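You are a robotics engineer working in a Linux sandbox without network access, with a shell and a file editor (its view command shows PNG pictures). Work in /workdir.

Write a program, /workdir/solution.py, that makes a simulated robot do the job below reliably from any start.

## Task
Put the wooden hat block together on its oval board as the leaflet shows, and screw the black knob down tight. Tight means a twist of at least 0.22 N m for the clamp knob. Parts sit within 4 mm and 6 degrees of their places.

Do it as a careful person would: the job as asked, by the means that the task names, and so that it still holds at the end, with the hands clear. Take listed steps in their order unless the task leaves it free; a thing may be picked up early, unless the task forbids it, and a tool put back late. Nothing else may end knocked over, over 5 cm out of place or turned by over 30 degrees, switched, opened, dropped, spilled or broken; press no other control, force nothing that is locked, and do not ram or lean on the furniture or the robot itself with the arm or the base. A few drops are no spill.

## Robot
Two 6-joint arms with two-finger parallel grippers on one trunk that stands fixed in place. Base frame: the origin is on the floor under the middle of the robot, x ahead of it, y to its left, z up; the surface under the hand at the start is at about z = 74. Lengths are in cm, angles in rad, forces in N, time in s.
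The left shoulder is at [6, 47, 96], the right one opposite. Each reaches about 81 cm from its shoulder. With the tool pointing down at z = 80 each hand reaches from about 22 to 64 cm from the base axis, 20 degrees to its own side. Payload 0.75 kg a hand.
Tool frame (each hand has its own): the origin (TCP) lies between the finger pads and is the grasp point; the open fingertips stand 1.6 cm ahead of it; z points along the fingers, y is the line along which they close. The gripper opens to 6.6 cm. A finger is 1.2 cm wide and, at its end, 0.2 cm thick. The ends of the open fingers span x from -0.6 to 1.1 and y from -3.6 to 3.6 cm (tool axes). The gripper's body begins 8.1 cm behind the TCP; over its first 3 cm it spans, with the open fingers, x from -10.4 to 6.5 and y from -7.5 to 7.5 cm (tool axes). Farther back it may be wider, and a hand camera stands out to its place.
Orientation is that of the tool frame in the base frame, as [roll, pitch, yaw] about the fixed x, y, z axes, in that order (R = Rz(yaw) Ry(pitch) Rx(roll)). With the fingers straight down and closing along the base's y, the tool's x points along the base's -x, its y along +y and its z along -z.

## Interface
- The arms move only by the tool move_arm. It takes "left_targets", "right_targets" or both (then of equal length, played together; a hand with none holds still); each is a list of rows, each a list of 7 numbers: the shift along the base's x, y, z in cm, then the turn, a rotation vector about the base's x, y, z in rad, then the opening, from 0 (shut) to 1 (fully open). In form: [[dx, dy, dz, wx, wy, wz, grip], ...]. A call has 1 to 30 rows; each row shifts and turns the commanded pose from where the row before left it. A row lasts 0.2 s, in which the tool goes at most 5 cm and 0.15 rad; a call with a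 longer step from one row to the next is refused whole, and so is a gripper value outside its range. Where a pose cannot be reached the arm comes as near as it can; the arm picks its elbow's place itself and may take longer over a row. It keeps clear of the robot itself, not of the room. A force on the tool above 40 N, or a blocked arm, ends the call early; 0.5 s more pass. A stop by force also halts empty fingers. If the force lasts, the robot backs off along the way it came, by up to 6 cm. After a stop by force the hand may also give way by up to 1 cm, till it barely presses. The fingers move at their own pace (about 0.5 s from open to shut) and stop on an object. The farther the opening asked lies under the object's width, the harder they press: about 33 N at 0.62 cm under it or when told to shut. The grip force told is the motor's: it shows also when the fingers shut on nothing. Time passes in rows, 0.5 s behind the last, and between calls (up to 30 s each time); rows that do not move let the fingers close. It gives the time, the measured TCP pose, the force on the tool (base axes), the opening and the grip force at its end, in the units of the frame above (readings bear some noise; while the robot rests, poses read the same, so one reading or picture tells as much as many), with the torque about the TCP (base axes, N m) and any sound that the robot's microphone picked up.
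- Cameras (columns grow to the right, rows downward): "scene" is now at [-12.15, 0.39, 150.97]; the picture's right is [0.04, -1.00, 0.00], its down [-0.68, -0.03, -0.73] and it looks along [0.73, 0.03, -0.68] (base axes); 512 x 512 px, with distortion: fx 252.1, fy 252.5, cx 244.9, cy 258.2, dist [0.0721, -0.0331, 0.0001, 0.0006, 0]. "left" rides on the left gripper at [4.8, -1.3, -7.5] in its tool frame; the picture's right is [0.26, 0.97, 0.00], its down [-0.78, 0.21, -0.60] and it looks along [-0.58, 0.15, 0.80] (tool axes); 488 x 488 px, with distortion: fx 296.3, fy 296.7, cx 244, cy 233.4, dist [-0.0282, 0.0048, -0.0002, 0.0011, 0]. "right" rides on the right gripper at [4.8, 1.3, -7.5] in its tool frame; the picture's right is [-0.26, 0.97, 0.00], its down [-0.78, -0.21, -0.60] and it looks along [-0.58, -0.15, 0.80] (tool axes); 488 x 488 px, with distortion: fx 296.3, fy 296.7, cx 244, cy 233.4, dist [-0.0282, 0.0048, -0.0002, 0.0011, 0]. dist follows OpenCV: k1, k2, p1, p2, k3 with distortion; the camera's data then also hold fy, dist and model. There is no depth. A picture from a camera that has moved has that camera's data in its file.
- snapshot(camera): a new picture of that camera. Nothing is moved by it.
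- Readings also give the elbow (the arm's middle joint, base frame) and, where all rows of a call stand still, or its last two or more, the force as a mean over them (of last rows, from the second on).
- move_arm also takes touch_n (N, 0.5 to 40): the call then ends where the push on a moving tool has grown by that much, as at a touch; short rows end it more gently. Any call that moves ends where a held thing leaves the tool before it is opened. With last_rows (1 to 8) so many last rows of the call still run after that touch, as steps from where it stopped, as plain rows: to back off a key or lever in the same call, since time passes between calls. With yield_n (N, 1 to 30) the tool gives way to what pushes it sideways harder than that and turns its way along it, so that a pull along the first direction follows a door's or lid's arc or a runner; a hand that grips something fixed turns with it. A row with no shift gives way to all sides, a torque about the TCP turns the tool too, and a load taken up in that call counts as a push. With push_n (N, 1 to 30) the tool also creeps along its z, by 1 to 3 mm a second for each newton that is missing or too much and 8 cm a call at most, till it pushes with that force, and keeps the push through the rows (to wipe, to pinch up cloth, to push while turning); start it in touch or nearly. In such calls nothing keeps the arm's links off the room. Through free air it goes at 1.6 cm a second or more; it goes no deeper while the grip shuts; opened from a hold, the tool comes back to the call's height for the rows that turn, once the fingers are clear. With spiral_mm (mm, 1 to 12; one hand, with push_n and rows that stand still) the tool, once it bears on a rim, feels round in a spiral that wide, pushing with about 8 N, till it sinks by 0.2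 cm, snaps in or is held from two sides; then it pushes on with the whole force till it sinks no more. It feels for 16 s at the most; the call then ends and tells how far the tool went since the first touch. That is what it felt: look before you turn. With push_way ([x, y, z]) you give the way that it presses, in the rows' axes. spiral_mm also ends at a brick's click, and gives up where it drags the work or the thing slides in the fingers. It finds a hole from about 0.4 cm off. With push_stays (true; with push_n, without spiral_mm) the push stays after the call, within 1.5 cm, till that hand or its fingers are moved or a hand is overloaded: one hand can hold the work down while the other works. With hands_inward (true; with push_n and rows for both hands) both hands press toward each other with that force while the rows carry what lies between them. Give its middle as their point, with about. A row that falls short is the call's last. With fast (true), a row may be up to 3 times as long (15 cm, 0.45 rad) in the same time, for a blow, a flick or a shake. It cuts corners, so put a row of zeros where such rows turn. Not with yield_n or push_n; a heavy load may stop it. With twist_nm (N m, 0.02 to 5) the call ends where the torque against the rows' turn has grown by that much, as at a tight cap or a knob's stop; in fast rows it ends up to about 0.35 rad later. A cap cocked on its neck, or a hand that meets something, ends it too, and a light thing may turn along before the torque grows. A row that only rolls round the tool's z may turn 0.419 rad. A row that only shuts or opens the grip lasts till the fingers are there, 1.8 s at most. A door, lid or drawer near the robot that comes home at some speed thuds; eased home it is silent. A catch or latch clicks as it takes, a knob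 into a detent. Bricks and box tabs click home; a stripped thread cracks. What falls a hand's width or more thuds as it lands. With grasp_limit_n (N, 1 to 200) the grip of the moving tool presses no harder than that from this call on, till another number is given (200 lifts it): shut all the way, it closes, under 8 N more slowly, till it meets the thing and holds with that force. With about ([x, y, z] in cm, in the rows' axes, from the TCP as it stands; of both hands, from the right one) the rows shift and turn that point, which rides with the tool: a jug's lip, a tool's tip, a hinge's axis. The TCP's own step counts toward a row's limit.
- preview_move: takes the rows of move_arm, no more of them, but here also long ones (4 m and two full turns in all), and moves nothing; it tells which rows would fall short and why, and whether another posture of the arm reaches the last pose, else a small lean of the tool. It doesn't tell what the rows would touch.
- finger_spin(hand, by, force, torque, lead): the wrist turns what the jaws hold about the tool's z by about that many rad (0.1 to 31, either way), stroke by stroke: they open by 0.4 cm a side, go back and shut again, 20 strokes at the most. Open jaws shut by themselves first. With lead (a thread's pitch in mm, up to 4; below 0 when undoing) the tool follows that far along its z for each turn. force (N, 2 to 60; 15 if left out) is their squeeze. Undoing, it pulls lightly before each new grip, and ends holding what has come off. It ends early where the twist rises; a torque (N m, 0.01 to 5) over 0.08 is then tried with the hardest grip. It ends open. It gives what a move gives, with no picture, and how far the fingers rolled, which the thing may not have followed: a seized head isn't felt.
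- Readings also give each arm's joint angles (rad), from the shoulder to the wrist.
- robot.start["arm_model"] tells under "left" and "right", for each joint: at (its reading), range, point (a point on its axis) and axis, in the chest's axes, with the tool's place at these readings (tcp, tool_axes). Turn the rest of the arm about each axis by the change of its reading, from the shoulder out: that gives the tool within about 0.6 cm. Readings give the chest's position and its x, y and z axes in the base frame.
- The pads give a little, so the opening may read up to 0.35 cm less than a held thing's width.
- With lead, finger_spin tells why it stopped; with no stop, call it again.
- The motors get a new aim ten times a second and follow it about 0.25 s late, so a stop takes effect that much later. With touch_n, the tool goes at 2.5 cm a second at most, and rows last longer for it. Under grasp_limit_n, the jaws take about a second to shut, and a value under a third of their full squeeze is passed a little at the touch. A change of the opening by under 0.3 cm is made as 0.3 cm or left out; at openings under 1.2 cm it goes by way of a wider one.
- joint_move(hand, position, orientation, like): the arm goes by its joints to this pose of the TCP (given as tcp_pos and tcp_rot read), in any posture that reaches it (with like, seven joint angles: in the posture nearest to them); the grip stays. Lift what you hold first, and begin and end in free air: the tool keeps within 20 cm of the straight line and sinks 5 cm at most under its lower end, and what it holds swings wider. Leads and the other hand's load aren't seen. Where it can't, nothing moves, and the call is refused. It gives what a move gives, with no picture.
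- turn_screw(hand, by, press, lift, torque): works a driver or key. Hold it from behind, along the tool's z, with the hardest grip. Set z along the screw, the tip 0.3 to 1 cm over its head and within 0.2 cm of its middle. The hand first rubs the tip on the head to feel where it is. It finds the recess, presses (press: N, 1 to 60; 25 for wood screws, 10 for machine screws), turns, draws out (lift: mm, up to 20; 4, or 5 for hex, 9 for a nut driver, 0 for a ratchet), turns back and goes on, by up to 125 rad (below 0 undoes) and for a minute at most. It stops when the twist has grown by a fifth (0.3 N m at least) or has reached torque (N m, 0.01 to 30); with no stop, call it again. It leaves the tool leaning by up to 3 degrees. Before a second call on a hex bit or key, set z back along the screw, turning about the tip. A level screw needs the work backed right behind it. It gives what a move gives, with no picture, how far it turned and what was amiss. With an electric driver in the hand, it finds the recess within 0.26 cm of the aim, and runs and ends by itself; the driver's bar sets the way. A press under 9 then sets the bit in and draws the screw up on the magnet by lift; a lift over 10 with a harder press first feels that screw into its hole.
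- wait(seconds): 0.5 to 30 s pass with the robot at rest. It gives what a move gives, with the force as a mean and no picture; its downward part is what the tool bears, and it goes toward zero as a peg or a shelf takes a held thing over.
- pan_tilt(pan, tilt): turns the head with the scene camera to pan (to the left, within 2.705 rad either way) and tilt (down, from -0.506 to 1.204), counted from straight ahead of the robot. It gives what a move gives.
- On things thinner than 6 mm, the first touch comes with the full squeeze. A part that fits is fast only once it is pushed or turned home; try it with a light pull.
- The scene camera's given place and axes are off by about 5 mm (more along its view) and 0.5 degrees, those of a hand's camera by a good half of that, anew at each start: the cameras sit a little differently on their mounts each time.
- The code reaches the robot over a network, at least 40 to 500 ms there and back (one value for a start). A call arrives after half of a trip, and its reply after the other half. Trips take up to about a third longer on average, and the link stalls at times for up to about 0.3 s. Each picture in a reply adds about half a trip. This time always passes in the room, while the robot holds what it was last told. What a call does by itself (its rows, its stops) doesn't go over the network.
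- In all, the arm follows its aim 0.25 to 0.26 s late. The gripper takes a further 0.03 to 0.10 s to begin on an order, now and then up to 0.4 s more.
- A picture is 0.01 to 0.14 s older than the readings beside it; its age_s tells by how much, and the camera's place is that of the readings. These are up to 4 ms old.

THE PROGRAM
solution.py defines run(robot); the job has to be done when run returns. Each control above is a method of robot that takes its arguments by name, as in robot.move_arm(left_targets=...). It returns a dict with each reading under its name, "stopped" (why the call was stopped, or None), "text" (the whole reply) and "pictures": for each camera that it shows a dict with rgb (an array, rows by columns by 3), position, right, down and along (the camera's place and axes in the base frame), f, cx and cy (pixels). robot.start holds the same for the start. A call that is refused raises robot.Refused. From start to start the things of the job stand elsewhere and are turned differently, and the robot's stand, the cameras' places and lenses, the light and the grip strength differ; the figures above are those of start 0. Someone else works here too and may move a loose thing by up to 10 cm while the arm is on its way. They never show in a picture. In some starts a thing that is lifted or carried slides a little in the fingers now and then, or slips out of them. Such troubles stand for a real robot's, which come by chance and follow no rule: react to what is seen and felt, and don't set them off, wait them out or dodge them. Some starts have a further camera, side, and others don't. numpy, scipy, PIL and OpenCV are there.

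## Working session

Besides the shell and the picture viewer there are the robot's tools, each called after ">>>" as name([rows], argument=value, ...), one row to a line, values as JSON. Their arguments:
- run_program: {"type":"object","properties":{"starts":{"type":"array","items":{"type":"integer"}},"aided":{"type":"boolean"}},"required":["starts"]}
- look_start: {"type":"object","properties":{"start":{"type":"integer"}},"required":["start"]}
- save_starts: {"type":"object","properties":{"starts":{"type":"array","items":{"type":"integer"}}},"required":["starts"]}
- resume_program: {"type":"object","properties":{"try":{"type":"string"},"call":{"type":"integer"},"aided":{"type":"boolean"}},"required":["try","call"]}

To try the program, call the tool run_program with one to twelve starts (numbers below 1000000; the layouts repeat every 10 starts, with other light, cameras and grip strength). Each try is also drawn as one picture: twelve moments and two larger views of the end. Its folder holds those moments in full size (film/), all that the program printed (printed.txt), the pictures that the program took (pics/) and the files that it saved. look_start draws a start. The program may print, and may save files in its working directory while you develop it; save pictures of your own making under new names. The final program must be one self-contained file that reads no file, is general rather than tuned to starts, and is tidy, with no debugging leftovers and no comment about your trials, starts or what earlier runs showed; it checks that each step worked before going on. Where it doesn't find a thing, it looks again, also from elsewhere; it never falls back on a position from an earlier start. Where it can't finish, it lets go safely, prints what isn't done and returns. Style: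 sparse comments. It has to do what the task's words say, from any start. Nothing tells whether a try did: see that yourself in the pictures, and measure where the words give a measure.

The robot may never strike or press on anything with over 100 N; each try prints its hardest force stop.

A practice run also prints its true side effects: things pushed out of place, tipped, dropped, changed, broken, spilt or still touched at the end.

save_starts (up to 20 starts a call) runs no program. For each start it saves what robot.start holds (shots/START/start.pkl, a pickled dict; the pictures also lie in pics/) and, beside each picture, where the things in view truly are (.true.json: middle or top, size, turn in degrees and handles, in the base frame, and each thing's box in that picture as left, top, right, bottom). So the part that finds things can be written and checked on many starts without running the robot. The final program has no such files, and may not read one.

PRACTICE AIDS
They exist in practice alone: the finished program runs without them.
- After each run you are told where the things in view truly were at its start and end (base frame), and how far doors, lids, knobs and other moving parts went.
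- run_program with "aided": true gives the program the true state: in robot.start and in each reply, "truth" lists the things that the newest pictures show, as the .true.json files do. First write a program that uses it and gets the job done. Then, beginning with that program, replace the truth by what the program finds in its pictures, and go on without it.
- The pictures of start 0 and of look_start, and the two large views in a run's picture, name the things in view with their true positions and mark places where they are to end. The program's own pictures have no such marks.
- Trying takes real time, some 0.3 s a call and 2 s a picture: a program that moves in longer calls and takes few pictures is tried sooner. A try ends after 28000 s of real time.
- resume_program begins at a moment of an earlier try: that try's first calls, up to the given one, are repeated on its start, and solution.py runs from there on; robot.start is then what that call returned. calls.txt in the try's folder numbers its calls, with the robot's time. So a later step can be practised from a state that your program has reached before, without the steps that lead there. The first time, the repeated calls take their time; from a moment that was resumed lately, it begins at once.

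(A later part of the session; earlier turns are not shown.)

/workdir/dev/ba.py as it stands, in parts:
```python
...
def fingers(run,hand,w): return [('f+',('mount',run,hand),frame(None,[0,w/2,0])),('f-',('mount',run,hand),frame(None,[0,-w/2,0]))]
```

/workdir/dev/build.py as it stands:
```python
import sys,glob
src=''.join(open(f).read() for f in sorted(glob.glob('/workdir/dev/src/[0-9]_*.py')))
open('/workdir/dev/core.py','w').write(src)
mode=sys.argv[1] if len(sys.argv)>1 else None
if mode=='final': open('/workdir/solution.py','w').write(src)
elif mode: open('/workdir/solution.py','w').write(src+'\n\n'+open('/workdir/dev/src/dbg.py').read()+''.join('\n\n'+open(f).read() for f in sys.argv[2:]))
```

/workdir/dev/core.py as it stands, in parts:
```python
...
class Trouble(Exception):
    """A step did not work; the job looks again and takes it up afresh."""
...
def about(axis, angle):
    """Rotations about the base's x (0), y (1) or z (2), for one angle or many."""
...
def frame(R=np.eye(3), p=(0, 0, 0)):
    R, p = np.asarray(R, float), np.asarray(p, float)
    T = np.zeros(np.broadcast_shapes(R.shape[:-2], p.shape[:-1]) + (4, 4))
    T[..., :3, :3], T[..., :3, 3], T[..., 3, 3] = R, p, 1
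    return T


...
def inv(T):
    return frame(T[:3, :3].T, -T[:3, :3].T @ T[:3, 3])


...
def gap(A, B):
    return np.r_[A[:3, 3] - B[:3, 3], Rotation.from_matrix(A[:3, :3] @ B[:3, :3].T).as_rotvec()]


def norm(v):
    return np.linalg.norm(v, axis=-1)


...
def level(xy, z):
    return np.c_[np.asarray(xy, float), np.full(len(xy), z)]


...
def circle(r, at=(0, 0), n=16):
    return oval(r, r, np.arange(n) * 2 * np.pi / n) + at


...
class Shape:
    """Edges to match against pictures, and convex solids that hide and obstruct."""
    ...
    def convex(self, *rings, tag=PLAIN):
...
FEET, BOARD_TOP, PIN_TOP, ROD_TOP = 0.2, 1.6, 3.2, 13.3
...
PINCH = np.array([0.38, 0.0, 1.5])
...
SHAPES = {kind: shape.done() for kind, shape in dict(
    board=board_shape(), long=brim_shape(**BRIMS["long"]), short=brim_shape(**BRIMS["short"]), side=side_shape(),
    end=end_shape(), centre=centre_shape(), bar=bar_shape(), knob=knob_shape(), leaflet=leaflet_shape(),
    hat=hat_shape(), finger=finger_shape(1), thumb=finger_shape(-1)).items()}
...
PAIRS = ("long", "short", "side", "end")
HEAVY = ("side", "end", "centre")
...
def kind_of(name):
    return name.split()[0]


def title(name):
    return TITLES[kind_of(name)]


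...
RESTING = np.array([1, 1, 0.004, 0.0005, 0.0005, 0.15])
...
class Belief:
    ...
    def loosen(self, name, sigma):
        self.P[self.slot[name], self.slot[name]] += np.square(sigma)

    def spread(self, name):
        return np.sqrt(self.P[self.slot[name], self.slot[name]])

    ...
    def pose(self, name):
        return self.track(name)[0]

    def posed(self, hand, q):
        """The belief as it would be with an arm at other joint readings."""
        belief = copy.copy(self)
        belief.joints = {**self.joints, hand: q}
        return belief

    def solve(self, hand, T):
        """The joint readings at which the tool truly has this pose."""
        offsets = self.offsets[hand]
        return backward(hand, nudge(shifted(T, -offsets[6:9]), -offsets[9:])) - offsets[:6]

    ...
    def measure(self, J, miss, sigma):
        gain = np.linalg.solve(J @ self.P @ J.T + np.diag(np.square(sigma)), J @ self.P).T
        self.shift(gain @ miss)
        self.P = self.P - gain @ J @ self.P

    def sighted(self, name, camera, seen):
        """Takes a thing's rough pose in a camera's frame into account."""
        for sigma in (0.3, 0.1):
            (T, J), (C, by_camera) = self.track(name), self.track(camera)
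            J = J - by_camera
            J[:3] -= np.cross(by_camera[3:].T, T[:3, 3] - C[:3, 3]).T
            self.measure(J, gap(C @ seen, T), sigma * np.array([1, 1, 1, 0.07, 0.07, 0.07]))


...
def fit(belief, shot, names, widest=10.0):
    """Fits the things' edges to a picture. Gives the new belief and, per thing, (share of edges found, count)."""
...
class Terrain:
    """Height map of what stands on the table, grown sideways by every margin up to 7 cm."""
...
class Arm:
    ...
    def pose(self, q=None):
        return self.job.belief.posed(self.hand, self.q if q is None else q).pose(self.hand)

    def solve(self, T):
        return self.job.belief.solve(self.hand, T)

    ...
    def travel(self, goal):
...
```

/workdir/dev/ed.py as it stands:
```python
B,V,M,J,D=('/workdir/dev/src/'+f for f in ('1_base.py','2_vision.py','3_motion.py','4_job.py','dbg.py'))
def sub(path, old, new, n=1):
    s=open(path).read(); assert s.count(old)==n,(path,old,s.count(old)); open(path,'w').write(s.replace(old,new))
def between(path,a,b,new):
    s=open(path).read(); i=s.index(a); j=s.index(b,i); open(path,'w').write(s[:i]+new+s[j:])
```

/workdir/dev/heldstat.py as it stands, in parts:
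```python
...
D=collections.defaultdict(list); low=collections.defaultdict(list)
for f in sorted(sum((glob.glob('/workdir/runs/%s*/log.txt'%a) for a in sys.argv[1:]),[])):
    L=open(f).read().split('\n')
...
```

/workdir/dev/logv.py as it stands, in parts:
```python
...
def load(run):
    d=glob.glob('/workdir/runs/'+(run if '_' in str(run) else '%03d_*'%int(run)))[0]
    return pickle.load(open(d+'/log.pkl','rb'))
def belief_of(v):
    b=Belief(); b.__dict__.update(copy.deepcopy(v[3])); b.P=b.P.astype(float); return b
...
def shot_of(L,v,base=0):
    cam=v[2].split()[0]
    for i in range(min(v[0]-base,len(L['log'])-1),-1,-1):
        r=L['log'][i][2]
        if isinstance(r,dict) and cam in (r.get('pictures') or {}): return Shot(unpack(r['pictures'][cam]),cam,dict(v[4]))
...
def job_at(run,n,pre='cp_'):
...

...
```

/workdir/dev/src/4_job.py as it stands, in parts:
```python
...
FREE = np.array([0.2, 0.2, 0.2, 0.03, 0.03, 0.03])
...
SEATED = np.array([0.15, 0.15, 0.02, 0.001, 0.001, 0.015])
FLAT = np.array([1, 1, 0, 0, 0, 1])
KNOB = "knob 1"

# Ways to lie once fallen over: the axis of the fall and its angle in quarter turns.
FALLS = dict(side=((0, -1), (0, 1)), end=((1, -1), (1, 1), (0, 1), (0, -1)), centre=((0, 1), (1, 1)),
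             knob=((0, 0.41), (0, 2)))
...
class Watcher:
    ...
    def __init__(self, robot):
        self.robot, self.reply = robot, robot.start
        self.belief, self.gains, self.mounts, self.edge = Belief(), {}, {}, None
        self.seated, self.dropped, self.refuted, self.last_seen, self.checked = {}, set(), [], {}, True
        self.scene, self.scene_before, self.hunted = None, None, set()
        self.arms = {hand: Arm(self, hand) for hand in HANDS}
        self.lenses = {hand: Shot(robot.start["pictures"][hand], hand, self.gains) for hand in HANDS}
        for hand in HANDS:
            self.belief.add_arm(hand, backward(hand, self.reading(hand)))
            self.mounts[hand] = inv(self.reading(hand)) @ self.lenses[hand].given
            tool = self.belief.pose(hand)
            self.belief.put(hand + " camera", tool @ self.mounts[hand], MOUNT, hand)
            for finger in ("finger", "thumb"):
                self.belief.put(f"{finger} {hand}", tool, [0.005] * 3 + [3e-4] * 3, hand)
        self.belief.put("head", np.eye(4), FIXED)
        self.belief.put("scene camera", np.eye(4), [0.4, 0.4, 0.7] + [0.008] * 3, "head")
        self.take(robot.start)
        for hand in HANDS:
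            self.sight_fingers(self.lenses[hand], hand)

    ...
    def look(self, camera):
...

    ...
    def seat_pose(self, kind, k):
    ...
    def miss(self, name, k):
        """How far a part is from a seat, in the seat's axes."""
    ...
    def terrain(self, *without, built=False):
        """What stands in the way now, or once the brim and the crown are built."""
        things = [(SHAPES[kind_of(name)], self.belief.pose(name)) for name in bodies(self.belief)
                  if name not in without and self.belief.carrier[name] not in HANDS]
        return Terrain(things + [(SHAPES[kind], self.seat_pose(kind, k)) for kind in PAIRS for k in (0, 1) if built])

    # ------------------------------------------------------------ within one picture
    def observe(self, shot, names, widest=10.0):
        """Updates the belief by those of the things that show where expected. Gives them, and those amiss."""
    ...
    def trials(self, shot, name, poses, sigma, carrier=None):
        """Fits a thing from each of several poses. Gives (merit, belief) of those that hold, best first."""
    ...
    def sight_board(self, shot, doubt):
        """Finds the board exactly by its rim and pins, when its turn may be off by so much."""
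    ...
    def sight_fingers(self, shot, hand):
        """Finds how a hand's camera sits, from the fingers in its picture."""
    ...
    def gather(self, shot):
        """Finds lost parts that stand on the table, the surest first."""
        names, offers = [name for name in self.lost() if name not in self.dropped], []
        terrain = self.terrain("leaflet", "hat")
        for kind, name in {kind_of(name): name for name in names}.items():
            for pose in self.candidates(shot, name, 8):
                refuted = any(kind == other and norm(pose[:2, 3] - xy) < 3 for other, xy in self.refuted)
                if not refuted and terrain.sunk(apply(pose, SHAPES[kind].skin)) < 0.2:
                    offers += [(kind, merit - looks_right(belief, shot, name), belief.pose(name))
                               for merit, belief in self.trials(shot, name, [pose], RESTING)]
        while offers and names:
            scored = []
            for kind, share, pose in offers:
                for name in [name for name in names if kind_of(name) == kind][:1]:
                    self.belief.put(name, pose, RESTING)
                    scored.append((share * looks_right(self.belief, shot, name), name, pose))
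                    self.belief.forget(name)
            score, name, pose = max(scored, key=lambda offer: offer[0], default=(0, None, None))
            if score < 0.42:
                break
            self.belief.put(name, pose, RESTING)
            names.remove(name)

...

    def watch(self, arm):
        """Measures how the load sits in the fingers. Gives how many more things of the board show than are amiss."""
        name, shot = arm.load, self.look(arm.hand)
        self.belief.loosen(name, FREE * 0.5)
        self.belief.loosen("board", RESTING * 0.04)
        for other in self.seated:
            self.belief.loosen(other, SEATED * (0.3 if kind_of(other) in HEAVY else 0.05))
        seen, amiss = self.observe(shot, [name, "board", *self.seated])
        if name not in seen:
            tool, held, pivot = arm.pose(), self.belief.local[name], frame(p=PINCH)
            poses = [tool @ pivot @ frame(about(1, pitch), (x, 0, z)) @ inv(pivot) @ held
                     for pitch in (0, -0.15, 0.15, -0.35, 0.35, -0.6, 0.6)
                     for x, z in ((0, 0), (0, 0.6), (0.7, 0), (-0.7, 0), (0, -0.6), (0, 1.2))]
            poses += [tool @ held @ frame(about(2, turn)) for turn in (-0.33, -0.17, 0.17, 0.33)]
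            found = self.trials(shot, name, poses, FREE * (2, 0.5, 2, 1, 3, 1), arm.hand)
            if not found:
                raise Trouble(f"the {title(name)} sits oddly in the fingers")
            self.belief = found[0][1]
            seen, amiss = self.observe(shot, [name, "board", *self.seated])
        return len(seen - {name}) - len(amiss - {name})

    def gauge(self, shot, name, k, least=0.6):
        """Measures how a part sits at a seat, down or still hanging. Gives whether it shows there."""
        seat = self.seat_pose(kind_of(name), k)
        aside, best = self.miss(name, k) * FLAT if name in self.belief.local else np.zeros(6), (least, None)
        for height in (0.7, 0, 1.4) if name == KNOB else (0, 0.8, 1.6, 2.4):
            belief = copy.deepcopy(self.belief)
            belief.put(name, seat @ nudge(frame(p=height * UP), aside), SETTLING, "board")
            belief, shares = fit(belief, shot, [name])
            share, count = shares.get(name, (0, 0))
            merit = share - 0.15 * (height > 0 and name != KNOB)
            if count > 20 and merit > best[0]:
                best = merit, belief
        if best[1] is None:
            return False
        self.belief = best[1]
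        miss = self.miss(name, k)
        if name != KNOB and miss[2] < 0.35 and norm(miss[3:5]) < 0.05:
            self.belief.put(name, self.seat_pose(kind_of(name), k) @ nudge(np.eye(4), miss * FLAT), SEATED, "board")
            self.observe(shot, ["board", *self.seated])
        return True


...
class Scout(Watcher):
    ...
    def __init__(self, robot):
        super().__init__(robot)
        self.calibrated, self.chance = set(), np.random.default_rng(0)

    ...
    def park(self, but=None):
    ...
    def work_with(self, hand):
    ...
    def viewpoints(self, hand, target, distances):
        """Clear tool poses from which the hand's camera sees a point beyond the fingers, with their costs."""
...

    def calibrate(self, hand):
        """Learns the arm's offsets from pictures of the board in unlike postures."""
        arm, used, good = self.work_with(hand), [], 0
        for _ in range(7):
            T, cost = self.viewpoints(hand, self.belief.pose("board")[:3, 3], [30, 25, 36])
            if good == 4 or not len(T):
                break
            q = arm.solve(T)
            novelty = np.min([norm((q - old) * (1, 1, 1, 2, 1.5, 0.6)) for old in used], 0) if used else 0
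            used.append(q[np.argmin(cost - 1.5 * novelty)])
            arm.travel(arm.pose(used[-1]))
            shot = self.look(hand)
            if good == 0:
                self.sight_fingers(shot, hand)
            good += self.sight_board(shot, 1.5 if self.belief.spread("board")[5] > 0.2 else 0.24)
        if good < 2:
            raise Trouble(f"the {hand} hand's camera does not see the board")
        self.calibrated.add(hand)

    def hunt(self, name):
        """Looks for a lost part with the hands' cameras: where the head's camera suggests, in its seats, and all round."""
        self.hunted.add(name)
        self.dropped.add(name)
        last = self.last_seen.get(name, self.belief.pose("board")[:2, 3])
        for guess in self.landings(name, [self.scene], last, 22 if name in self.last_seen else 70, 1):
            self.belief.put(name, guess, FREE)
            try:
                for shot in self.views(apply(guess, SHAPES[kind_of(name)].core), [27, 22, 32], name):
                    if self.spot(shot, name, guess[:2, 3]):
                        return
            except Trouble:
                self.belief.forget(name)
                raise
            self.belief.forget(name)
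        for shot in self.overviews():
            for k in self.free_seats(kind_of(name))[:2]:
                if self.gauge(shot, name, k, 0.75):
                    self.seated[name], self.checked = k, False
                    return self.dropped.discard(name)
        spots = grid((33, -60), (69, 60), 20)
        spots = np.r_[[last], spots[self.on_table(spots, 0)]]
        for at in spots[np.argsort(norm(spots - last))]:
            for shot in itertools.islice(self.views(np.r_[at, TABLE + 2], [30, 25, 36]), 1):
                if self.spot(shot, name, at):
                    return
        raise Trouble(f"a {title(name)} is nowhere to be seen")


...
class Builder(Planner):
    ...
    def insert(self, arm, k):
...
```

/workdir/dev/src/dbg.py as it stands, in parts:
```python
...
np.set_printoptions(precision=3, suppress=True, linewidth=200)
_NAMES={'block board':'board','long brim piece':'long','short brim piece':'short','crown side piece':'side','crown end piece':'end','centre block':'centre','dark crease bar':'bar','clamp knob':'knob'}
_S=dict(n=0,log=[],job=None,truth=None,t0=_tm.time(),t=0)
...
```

```bash
cd /workdir/dev; cat > /tmp/e.py <<'EOF'
import sys; sys.path.insert(0,'/workdir/dev')
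from ed import *
between(J,'    def watch(self, arm):','    def gauge(','''    def refit(self, shot, arm):
        """Looks for the load all over the fingers if it does not show well where it was."""
        def share(belief):
            return fit(belief, shot, [name])[1].get(name, (0, 0))[0]

        name, pivot = arm.load, frame(p=PINCH)
        least = share(self.belief)
        if least < 0.9:
            tool, held = arm.pose(), self.belief.local[name]
            poses = [tool @ pivot @ frame(about(1, pitch), (x, 0, z)) @ inv(pivot) @ held
                     for pitch in (0, -0.15, 0.15, -0.35, 0.35, -0.6, 0.6)
                     for x, z in ((0, 0), (0, 0.6), (0.7, 0), (-0.7, 0), (0, -0.6), (0, 1.2))]
            poses += [tool @ held @ frame(about(2, turn)) for turn in (-0.33, -0.17, 0.17, 0.33)]
            for _, belief in self.trials(shot, name, poses, FREE * (2, 0.5, 2, 1, 3, 1), arm.hand)[:3]:
                if share(belief) > least + 0.04:
                    self.belief, least = belief, share(belief)

    def watch(self, arm):
        """Measures how the load sits in the fingers. Gives how many more things of the board show than are amiss."""
        name, shot = arm.load, self.look(arm.hand)
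        self.belief.loosen(name, FREE * 0.5)
        self.belief.loosen("board", RESTING * 0.04)
        for other in self.seated:
            self.belief.loosen(other, SEATED * (0.3 if kind_of(other) in HEAVY else 0.05))
        self.refit(shot, arm)
        seen, amiss = self.observe(shot, [name, "board", *self.seated])
        if name not in seen:
            raise Trouble(f"the {title(name)} sits oddly in the fingers")
        return len(seen - {name}) - len(amiss - {name})

''')
sub(V,'''        """Takes a thing's rough pose in a camera's frame into account."""
''','''        """Takes a thing's rough pose in a camera's frame into account, unless it is too far from where it was."""
''')
sub(V,'''            self.measure(J, gap(C @ seen, T), sigma * np.array([1, 1, 1, 0.07, 0.07, 0.07]))
''','''            miss = gap(C @ seen, T)
            if miss[:2] @ np.linalg.solve(J[:2] @ self.P @ J[:2].T + 0.4 ** 2 * np.eye(2), miss[:2]) > 16:
                raise Trouble(f"the {name} has been moved")
            self.measure(J, miss, sigma * np.array([1, 1, 1, 0.07, 0.07, 0.07]))
''')
between(J,'    def calibrate(self, hand):','    def hunt(','''    def circle_board(self, arm):
        """Learns an arm's offsets from pictures of the board in unlike postures."""
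        used, good = [], 0
        while good < 4 and len(used) < good + 2:
            T, cost = self.viewpoints(arm.hand, self.belief.pose("board")[:3, 3], [30, 26, 36])
            if not len(T):
                break
            q = arm.solve(T)
            novelty = np.min([norm((q - old) * (1, 1, 1, 2, 1.5, 0.6)) for old in used], 0) if used else 0
            used.append(q[np.argmin(cost - 1.5 * novelty + 0.3 * self.chance.random(len(T)))])
            arm.travel(arm.pose(used[-1]))
            shot = self.look(arm.hand)
            if good == 0:
                self.sight_fingers(shot, arm.hand)
            good += self.sight_board(shot, 1.5 if self.belief.spread("board")[5] > 0.2 else 0.24)
        if good < 3:
            raise Trouble(f"the {arm.hand} hand's camera does not see the board")

    def calibrate(self, hand):
        """Calibrates an arm, and keeps the result only if the board has stood still meanwhile."""
        arm = self.work_with(hand)
        before = copy.deepcopy(self.belief)
        try:
            self.circle_board(arm)
            self.park()
            if fit(before.posed(hand, arm.q), self.look("scene"), ["board"], 1)[1].get("board", [0])[0] < 0.65:
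                raise Trouble("the board has been moved")
        except Trouble:
            self.belief = before.posed(hand, arm.q)
            raise
        self.calibrated.add(hand)

''')
sub(J,'''        return Terrain(things + [(SHAPES[kind], self.seat_pose(kind, k)) for kind in PAIRS for k in (0, 1) if built])
''','''        if len(self.calibrated) < 2 and "board" in self.belief.local:
            things.append((ROOM_OF_ROD, self.belief.pose("board")))
        return Terrain(things + [(SHAPES[kind], self.seat_pose(kind, k)) for kind in PAIRS for k in (0, 1) if built])
''')
sub(J,'KNOB = "knob 1"\n','''KNOB = "knob 1"
# Kept clear while the arms are not yet calibrated.
ROOM_OF_ROD = Shape().convex(level(circle(12), 0), level(circle(12), ROD_TOP))
''')
sub(J,"self.scene, self.scene_before, self.hunted = None, None, set()","self.scene, self.scene_before, self.hunted, self.calibrated = None, None, set(), set()")
sub(J,"self.calibrated, self.chance = set(), np","self.chance = np")
sub(J,"        terrain = self.terrain(\"leaflet\", \"hat\")\n        for kind","        terrain = self.terrain(\"leaflet\", \"hat\", exact=True)\n        for kind") if 0 else None
EOF
python /tmp/e.py; grep -n "self.terrain(\"leaflet\"" src/4_job.py
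```

```text
222:        terrain = self.terrain("leaflet", "hat")
```

```bash
cd /workdir/dev; sed -i 's/while good < 4 and len(used) < good + 2:/while good < 4 and len(used) < good + 3:/' src/4_job.py; python build.py; cat > moves.py <<'EOF'
import sys; sys.path.insert(0,'/workdir/dev')
from logv import *
for d in sorted(sum((glob.glob('/workdir/runs/%s*'%a) for a in sys.argv[1:]),[])):
    try: L=pickle.load(open(d+'/log.pkl','rb'))
    except Exception: continue
    last=None
    for n,(c,k,r) in enumerate(L['log']):
        if isinstance(r,dict) and r.get('truth'):
            b=[(*t['centre'][:2],t['yaw']) for t in r['truth'] if t['name']=='block board']
            if b:
                if last and norm(np.subtract(b[0],last)[:2])>0.35: print(d[-10:],n,c,last,b[0])
                last=b[0]
EOF
python moves.py 027 029 030_start15; python - <<'EOF'
import sys; sys.path.insert(0,'/workdir/dev')
from logv import *
L=load('030_start17'); v=[v for v in L['views'] if v[0]==45][-1]
job=job_at('030_start17',45); job.belief=belief_of(v); shot=shot_of(L,v); arm=job.arms['left']; arm.load='long 2'
a=job.belief.local['long 2'].copy(); job.belief.loosen('long 2',FREE*.5); t=time.time(); job.refit(shot,arm)
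print(gap(job.belief.local['long 2'],a), fit(job.belief,shot,['long 2'])[1], time.time()-t)
EOF
```

```text
027_start5 9 move_arm (49.6, 6.3, -88.0) (43.9, 7.9, -87.0)
029_start5 514 move_arm (49.6, 6.3, -88.0) (49.3, 6.6, -88.0)
[ 0.739  0.044  0.124 -0.021 -0.001  0.061] {'long 2': (np.float64(0.9780974340262268), np.float64(193.8))} 1.9403510093688965
```

```bash
cd /workdir; ls; ls dev; wc -l dev/src/*.py; ls -d */ | tail -40
```

```text
dev
pics
runs
shots
solution.py
start0
ba.py
build.py
cal_f.py
cal_p.py
cal_p2.py
cal_p3.py
core.py
dtools.py
ed.py
err.pkl
err.py
err2.py
err2lib.py
explore_lib.py
fric.py
g.json
g3.json
heldstat.py
jerr.py
kin0.py
logv.py
mock.py
moves.py
multi.py
old
plansim.py
poses2.pkl
pr.sh
res.py
shapes.py
sheet.py
smoke.py
src
surv.py
tools.py
vis.py
x_drop.py
   331 dev/src/1_base.py
   425 dev/src/2_vision.py
   356 dev/src/3_motion.py
   969 dev/src/4_job.py
   130 dev/src/dbg.py
  2211 total
dev/
pics/
runs/
shots/
start0/
```

```bash
cd /workdir/dev; cat src/1_base.py
```

```text
"""Puts the wooden hat block together on its oval board and screws the clamp knob tight.

Lengths are in cm, angles in rad, and poses are 4 x 4 matrices in the base frame.
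"""
import collections
import contextlib
import copy
import itertools

import cv2
import numpy as np
from scipy.spatial import ConvexHull
from scipy.spatial.transform import Rotation

TABLE = 74.0
UP = np.array([0.0, 0.0, 1.0])
HANDS = ("left", "right")


class Trouble(Exception):
    """A step did not work; the job looks again and takes it up afresh."""


# ---------------------------------------------------------------- geometry

def rot(w):
    return cv2.Rodrigues(np.asarray(w, float))[0]


def about(axis, angle):
    """Rotations about the base's x (0), y (1) or z (2), for one angle or many."""
    angle = np.asarray(angle, float)
    R = np.zeros(angle.shape + (3, 3))
    i, j = (axis + 1) % 3, (axis + 2) % 3
    R[..., axis, axis] = 1
    R[..., i, i] = R[..., j, j] = np.cos(angle)
    R[..., j, i], R[..., i, j] = np.sin(angle), -np.sin(angle)
    return R


def frame(R=np.eye(3), p=(0, 0, 0)):
    R, p = np.asarray(R, float), np.asarray(p, float)
    T = np.zeros(np.broadcast_shapes(R.shape[:-2], p.shape[:-1]) + (4, 4))
    T[..., :3, :3], T[..., :3, 3], T[..., 3, 3] = R, p, 1
    return T


def shifted(T, d):
    return frame(T[..., :3, :3], T[..., :3, 3] + d)


def inv(T):
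    return frame(T[:3, :3].T, -T[:3, :3].T @ T[:3, 3])


def apply(T, P):
    if T.ndim == 2:
        return np.asarray(P) @ T[:3, :3].T + T[:3, 3]
    return P @ T[:, :3, :3].swapaxes(1, 2) + T[:, None, :3, 3]


def nudge(T, d):
    return frame(rot(d[3:]) @ T[..., :3, :3], T[..., :3, 3] + d[:3])


def gap(A, B):
    return np.r_[A[:3, 3] - B[:3, 3], Rotation.from_matrix(A[:3, :3] @ B[:3, :3].T).as_rotvec()]


def norm(v):
    return np.linalg.norm(v, axis=-1)


def unit(v):
    return v / (norm(v)[..., None] + 1e-12)


def ramp(v, zero, one):
    return np.clip((v - zero) / (one - zero), 0, 1)


def level(xy, z):
    return np.c_[np.asarray(xy, float), np.full(len(xy), z)]


def oval(a, b, t):
    return np.c_[a * np.cos(t), b * np.sin(t)]


def circle(r, at=(0, 0), n=16):
    return oval(r, r, np.arange(n) * 2 * np.pi / n) + at


def rectangle(x, y):
    return np.array([(x, y), (-x, y), (-x, -y), (x, -y)])


def grid(lo, hi, step):
    axes = [np.linspace(a, b, int(np.ceil((b - a) / step)) + 1) for a, b in zip(lo, hi)]
    return np.stack(np.meshgrid(*axes), -1).reshape(-1, len(lo))


def disc(at, radius, step):
    xy = grid((-radius, -radius), (radius, radius), step)
    return xy[norm(xy) <= radius] + at[:2]


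# ---------------------------------------------------------------- the things of the job

PLAIN, HOLE, STEEL = range(3)


class Shape:
    """Edges to match against pictures, and convex solids that hide and obstruct."""

    def __init__(self):
        self.edges, self.solids, self.outlines = [], [], {}

    def add_edges(self, A, B, n1, n2, tag):
        crease = (np.sum(n1 * n2, 1) < 0.85) | (tag == HOLE)
        self.edges.append(np.c_[A, B, n1, n2, crease, np.full(len(A), tag)])

    def solid(self, V):
        hull = ConvexHull(V)
        planes = hull.equations[np.unique(hull.equations.round(4), axis=0, return_index=True)[1]]
        mid = (V.min(0) + V.max(0)) / 2
        self.solids.append((planes, V[hull.vertices], mid, norm(V - mid).max()))
        return hull

    def convex(self, *rings, tag=PLAIN):
        V = np.vstack(rings)
        hull = self.solid(V)
        face, corner = np.nonzero(hull.neighbors > np.arange(len(hull.neighbors))[:, None])
        A, B = (V[hull.simplices[face, (corner + k) % 3]] for k in (1, 2))
        n1, n2 = hull.equations[face, :3], hull.equations[hull.neighbors[face, corner], :3]
        keep = np.sum(n1 * n2, 1) < 1 - 1e-7
        self.add_edges(A[keep], B[keep], n1[keep], n2[keep], tag)
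        return self

    def prism(self, xy, height):
        after = np.roll(xy, -1, 0)
        side = unit(np.cross(level(after - xy, 0), UP))
        up = np.tile(UP, (len(xy), 1))
        self.add_edges(level(xy, 0), level(after, 0), side, -up, PLAIN)
        self.add_edges(level(xy, height), level(after, height), side, up, PLAIN)
        self.add_edges(level(xy, 0), level(xy, height), side, np.roll(side, 1, 0), PLAIN)
        return self

    def hole(self, at, radius, z):
        A, up = level(circle(radius, at, 24), z), np.tile(UP, (24, 1))
        self.add_edges(A, np.roll(A, -1, 0), up, up, HOLE)
        return self

    def done(self):
        E = np.vstack(self.edges)
        cuts = np.ceil(norm(E[:, 3:6] - E[:, :3]) + 1e-6).astype(int)
        step = (np.arange(cuts.sum()) - np.repeat(np.cumsum(cuts) - cuts, cuts))[:, None]
        E = np.repeat(E, cuts, 0)
        piece = (E[:, 3:6] - E[:, :3]) / np.repeat(cuts, cuts)[:, None]
        self.A, self.B = E[:, :3] + piece * step, E[:, :3] + piece * (step + 1)
        self.n1, self.n2, self.crease, self.tag = E[:, 6:9], E[:, 9:12], E[:, 12] > 0, E[:, 13].astype(int)
        cells = np.floor(self.A / 0.9)
        self.skin = self.A[np.unique(cells, axis=0, return_index=True)[1]]
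        self.height = self.A[:, 2].max()
        self.core = UP * self.A[self.tag == PLAIN, 2].max() / 2
        return self


FEET, BOARD_TOP, PIN_TOP, ROD_TOP = 0.2, 1.6, 3.2, 13.3
LONG_PIN, SHORT_PIN = (5.93, 8.721), (10.684, 4.024)
BRIMS = {"long": dict(outer=(14.07, 12.645), inner=(9.411, 7.962), spans=(0.88, 0.875), middle=-np.pi / 2,
                      origin=(0, -8.8), holes=((5.92, -0.043), (-5.92, -0.043))),
         "short": dict(outer=(14.052, 12.539), inner=(9.31, 7.861), spans=(0.677, 0.673), middle=0.0,
                       origin=(10.65, 0), holes=((0.031, 4.024), (0.031, -4.024)))}


def board_shape():
    xy = oval(15.2, 13.7, np.arange(96) * np.pi / 48)
    shape = Shape().prism(xy, BOARD_TOP)
    shape.solid(np.r_[level(xy[::2], 0), level(xy[::2], BOARD_TOP)])
    for at in np.r_[rectangle(*LONG_PIN), rectangle(*SHORT_PIN)]:
        shape.convex(level(circle(0.375, at), BOARD_TOP), level(circle(0.375, at), PIN_TOP - 0.22),
                     level(circle(0.26, at), PIN_TOP), tag=STEEL)
    return shape.convex(level(circle(0.385), BOARD_TOP), level(circle(0.375), ROD_TOP - 0.08),
                        level(circle(0.29), ROD_TOP), tag=STEEL)


def brim_shape(outer, inner, spans, middle, origin, holes):
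    out, within = (oval(*axes, middle + np.linspace(-s, s, 33)) - origin for axes, s in zip((outer, inner), spans))
    shape = Shape().prism(np.r_[out, within[::-1]], 2.2)
    for i in range(0, 32, 4):
        xy = np.r_[out[i:i + 5:2], within[i:i + 5:4]]
        shape.solid(np.r_[level(xy, 0), level(xy, 2.2)])
    for at in holes:
        shape.hole(at, 0.453, 2.2)
    return shape


def side_shape():
    rings = []
    for z, inset in [(0, 0)] + [(6.594 + 2.606 * np.sin(u), 2.345 * (1 - np.cos(u)))
                                for u in np.linspace(0, np.pi / 2, 8)]:
        a, b = np.array([9.143, 7.589]) - inset - 0.0142 * z
        t = np.arcsin(2.366 / b)
        rings.append(level(oval(a, b, np.linspace(t - np.pi, -t, 25)) + (0, 5.05), z))
    return Shape().convex(*rings)


def end_shape():
    rings = [level([(-2.684, 2.396), (-2.684, -2.396)], z) for z in (0, 8.4)]
    for z, inset in [(0, 0)] + [(6.488 + 2.712 * np.sin(u), 2.096 * (1 - np.cos(u)))
                                for u in np.linspace(0, 0.7825, 4)]:
        a, b = np.array([9.21, 7.691]) - inset - 0.0243 * z
        t = np.arcsin(2.396 / b)
        rings.append(level(oval(a, b, np.linspace(-t, t, 7)) - (6.5, 0), z))
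    return Shape().convex(*rings)


def centre_shape():
    return Shape().convex(level(rectangle(3.39, 2.0), 0), level(rectangle(3.79, 2.4), 1.4),
                          level(rectangle(3.8, 2.4), 8.4)).hole((0, 0), 0.477, 8.4)


def bar_shape():
    xy = oval(1, 1, (np.arange(40) + 0.5) * np.pi / 20)
    xy = np.sign(xy) * np.sqrt(np.abs(xy))
    rings = [level(xy * (6.63 - inset, 2.358 - inset), z) for z, inset in ((0, 0.05), (1.33, 0), (1.81, 0.13))]
    return Shape().convex(*rings, level(xy * (3.0, 1.06), 2.0)).hole((0, 0), 0.478, 2.0)


def knob_shape():
    shape = Shape().convex(level(circle(1.81, n=24), 0.76), level(circle(1.81, n=24), 1.87),
                           level(circle(1.69, n=24), 2.0)).hole((0, 0), 0.426, 2.0)
    return shape.convex(level(circle(0.8), 0), level(circle(0.8), 0.76), tag=STEEL)


def leaflet_shape():
    return Shape().convex(level(rectangle(21, 9.65), 0), level(rectangle(21, 0.1) + (0, 4.5), 26.5))


def hat_shape():
    shape = Shape().convex(level(circle(14), 0), level(circle(14), 2))
    return shape.convex(level(circle(9.5), 2), level(circle(8.5), 9), level(circle(6), 11.5))


def finger_ring(sign, z, x0, x1, thickness):
    return [(x, sign * y, z) for x in (x0, x1) for y in ((1.6 - z) * 0.097, thickness)]


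FINGER = ((1.6, -0.12, 0.88, 0.16), (-3.5, -1.94, 1.9, 2.38), (-4.6, -2.4, 3.0, 2.8), (-5.8, -2.7, 3.2, 3.0),
          (-8.1, -2.2, 2.4, 3.0))
PINCH = np.array([0.38, 0.0, 1.5])


def finger_shape(sign):
    shape = Shape().convex(*(finger_ring(sign, *ring) for ring in FINGER[:2]))
    shape.solid(np.vstack([finger_ring(sign, *ring) for ring in FINGER[1:]]))
    return shape


SHAPES = {kind: shape.done() for kind, shape in dict(
    board=board_shape(), long=brim_shape(**BRIMS["long"]), short=brim_shape(**BRIMS["short"]), side=side_shape(),
    end=end_shape(), centre=centre_shape(), bar=bar_shape(), knob=knob_shape(), leaflet=leaflet_shape(),
    hat=hat_shape(), finger=finger_shape(1), thumb=finger_shape(-1)).items()}

# The leaflet's order, with each kind's place on the board; a pair's second place is half a turn on.
SEATS = dict(long=(0, -8.678, BOARD_TOP), short=(10.653, 0, BOARD_TOP), side=(0, -5.15, BOARD_TOP),
             end=(6.53, 0, BOARD_TOP), centre=(0, 0, BOARD_TOP), bar=(0, 0, 10.0), knob=(0, 0, 12.0))
PAIRS = ("long", "short", "side", "end")
HEAVY = ("side", "end", "centre")
PARTS = [f"{kind} {i}" for kind in SEATS for i in range(1, 3 if kind in PAIRS else 2)]
TITLES = dict(long="long brim piece", short="short brim piece", side="crown side piece", end="crown end piece",
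              centre="centre block", bar="crease bar", knob="clamp knob")


def kind_of(name):
    return name.split()[0]


def title(name):
    return TITLES[kind_of(name)]


def seats_of(kind):
    count = 12 if kind == "knob" else 2
    return frame(about(2, np.arange(count) * 2 * np.pi / count)) @ frame(p=SEATS[kind])


# ---------------------------------------------------------------- the arm's kinematics

SHOULDERS = {"left": np.array([6.0, 47.0, 96.0]), "right": np.array([6.0, -47.0, 96.0])}
DECK = np.array([21.5, 0.0, 81.5])  # the front edge of the robot's deck, with the room that it keeps from it
UPPER_ARM, FOREARM, WRIST = np.array([5.955, 0.0, 30.0]), 30.0, 19.975
CRANK = np.arctan2(UPPER_ARM[0], UPPER_ARM[2])
DOWN, OPEN = about(1, np.pi), 6.6
PARKED = {hand: frame(about(2, 0.2 * side) @ DOWN, (27, 56 * side, 108)) for hand, side in zip(HANDS, (1, -1))}


def forward(hand, q):
    """The tool's pose at these joint angles, and its motion per joint."""
    point, R, axes, points = SHOULDERS[hand], np.eye(3), [], []
    links = (UP * 0, UPPER_ARM, UP * FOREARM, UP * 0, UP * 0, UP * WRIST)
    for angle, axis, link in zip(q, (2, 1, 1, 2, 1, 2), links):
        axes.append(R[:, axis])
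        points.append(point)
        R = R @ about(axis, angle)
        point = point + R @ link
    return frame(R, point), np.c_[np.cross(axes, point - np.array(points)), axes].T


def backward(hand, T):
    """Joint angles for one tool pose or many; out of reach the elbow comes out straight."""
    w = T[..., :3, 3] - T[..., :3, 2] * WRIST - SHOULDERS[hand]
    upper = norm(UPPER_ARM)
    bend = np.arccos(np.clip((np.sum(w * w, -1) - upper ** 2 - FOREARM ** 2) / (2 * upper * FOREARM), -1, 1))
    pan = np.arctan2(w[..., 1], w[..., 0])
    pitch = np.arctan2(norm(w[..., :2]), w[..., 2]) - np.arctan2(FOREARM * np.sin(bend), upper + FOREARM * np.cos(bend))
    M = (about(2, pan) @ about(1, pitch + bend)).swapaxes(-1, -2) @ T[..., :3, :3]
    return np.stack([pan, pitch - CRANK, bend + CRANK, np.arctan2(M[..., 1, 2], M[..., 0, 2]),
                     np.arccos(np.clip(M[..., 2, 2], -1, 1)), np.arctan2(M[..., 2, 1], -M[..., 2, 0])], -1)


def strain(q, spare=1.0):
    """How awkward a posture is; infinite near a joint's end, a straight elbow or a straight wrist."""
    _, pitch, elbow, twist, wrist, roll = np.moveaxis(q, -1, 0)
    bend = elbow - CRANK
    fit = ((bend > 0.16 + 0.18 * spare) & (bend < 2.65) & (pitch < 1.2 - 0.04 * spare) & (pitch > -1.3)
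           & (np.abs(twist) < 2.2 - 0.4 * spare) & (wrist > 0.2 + 0.15 * spare) & (wrist < 2.17 - 0.1 * spare)
           & (np.abs(roll) < 3.03 - 0.15 * spare))
    cost = ramp(bend, 0.7, 0.3) ** 2 + ramp(wrist, 0.7, 0.3) ** 2 + 0.3 * ramp(np.abs(roll), 2.3, 2.9)
    return np.where(fit, cost + 0.2 * twist ** 2, np.inf)
```

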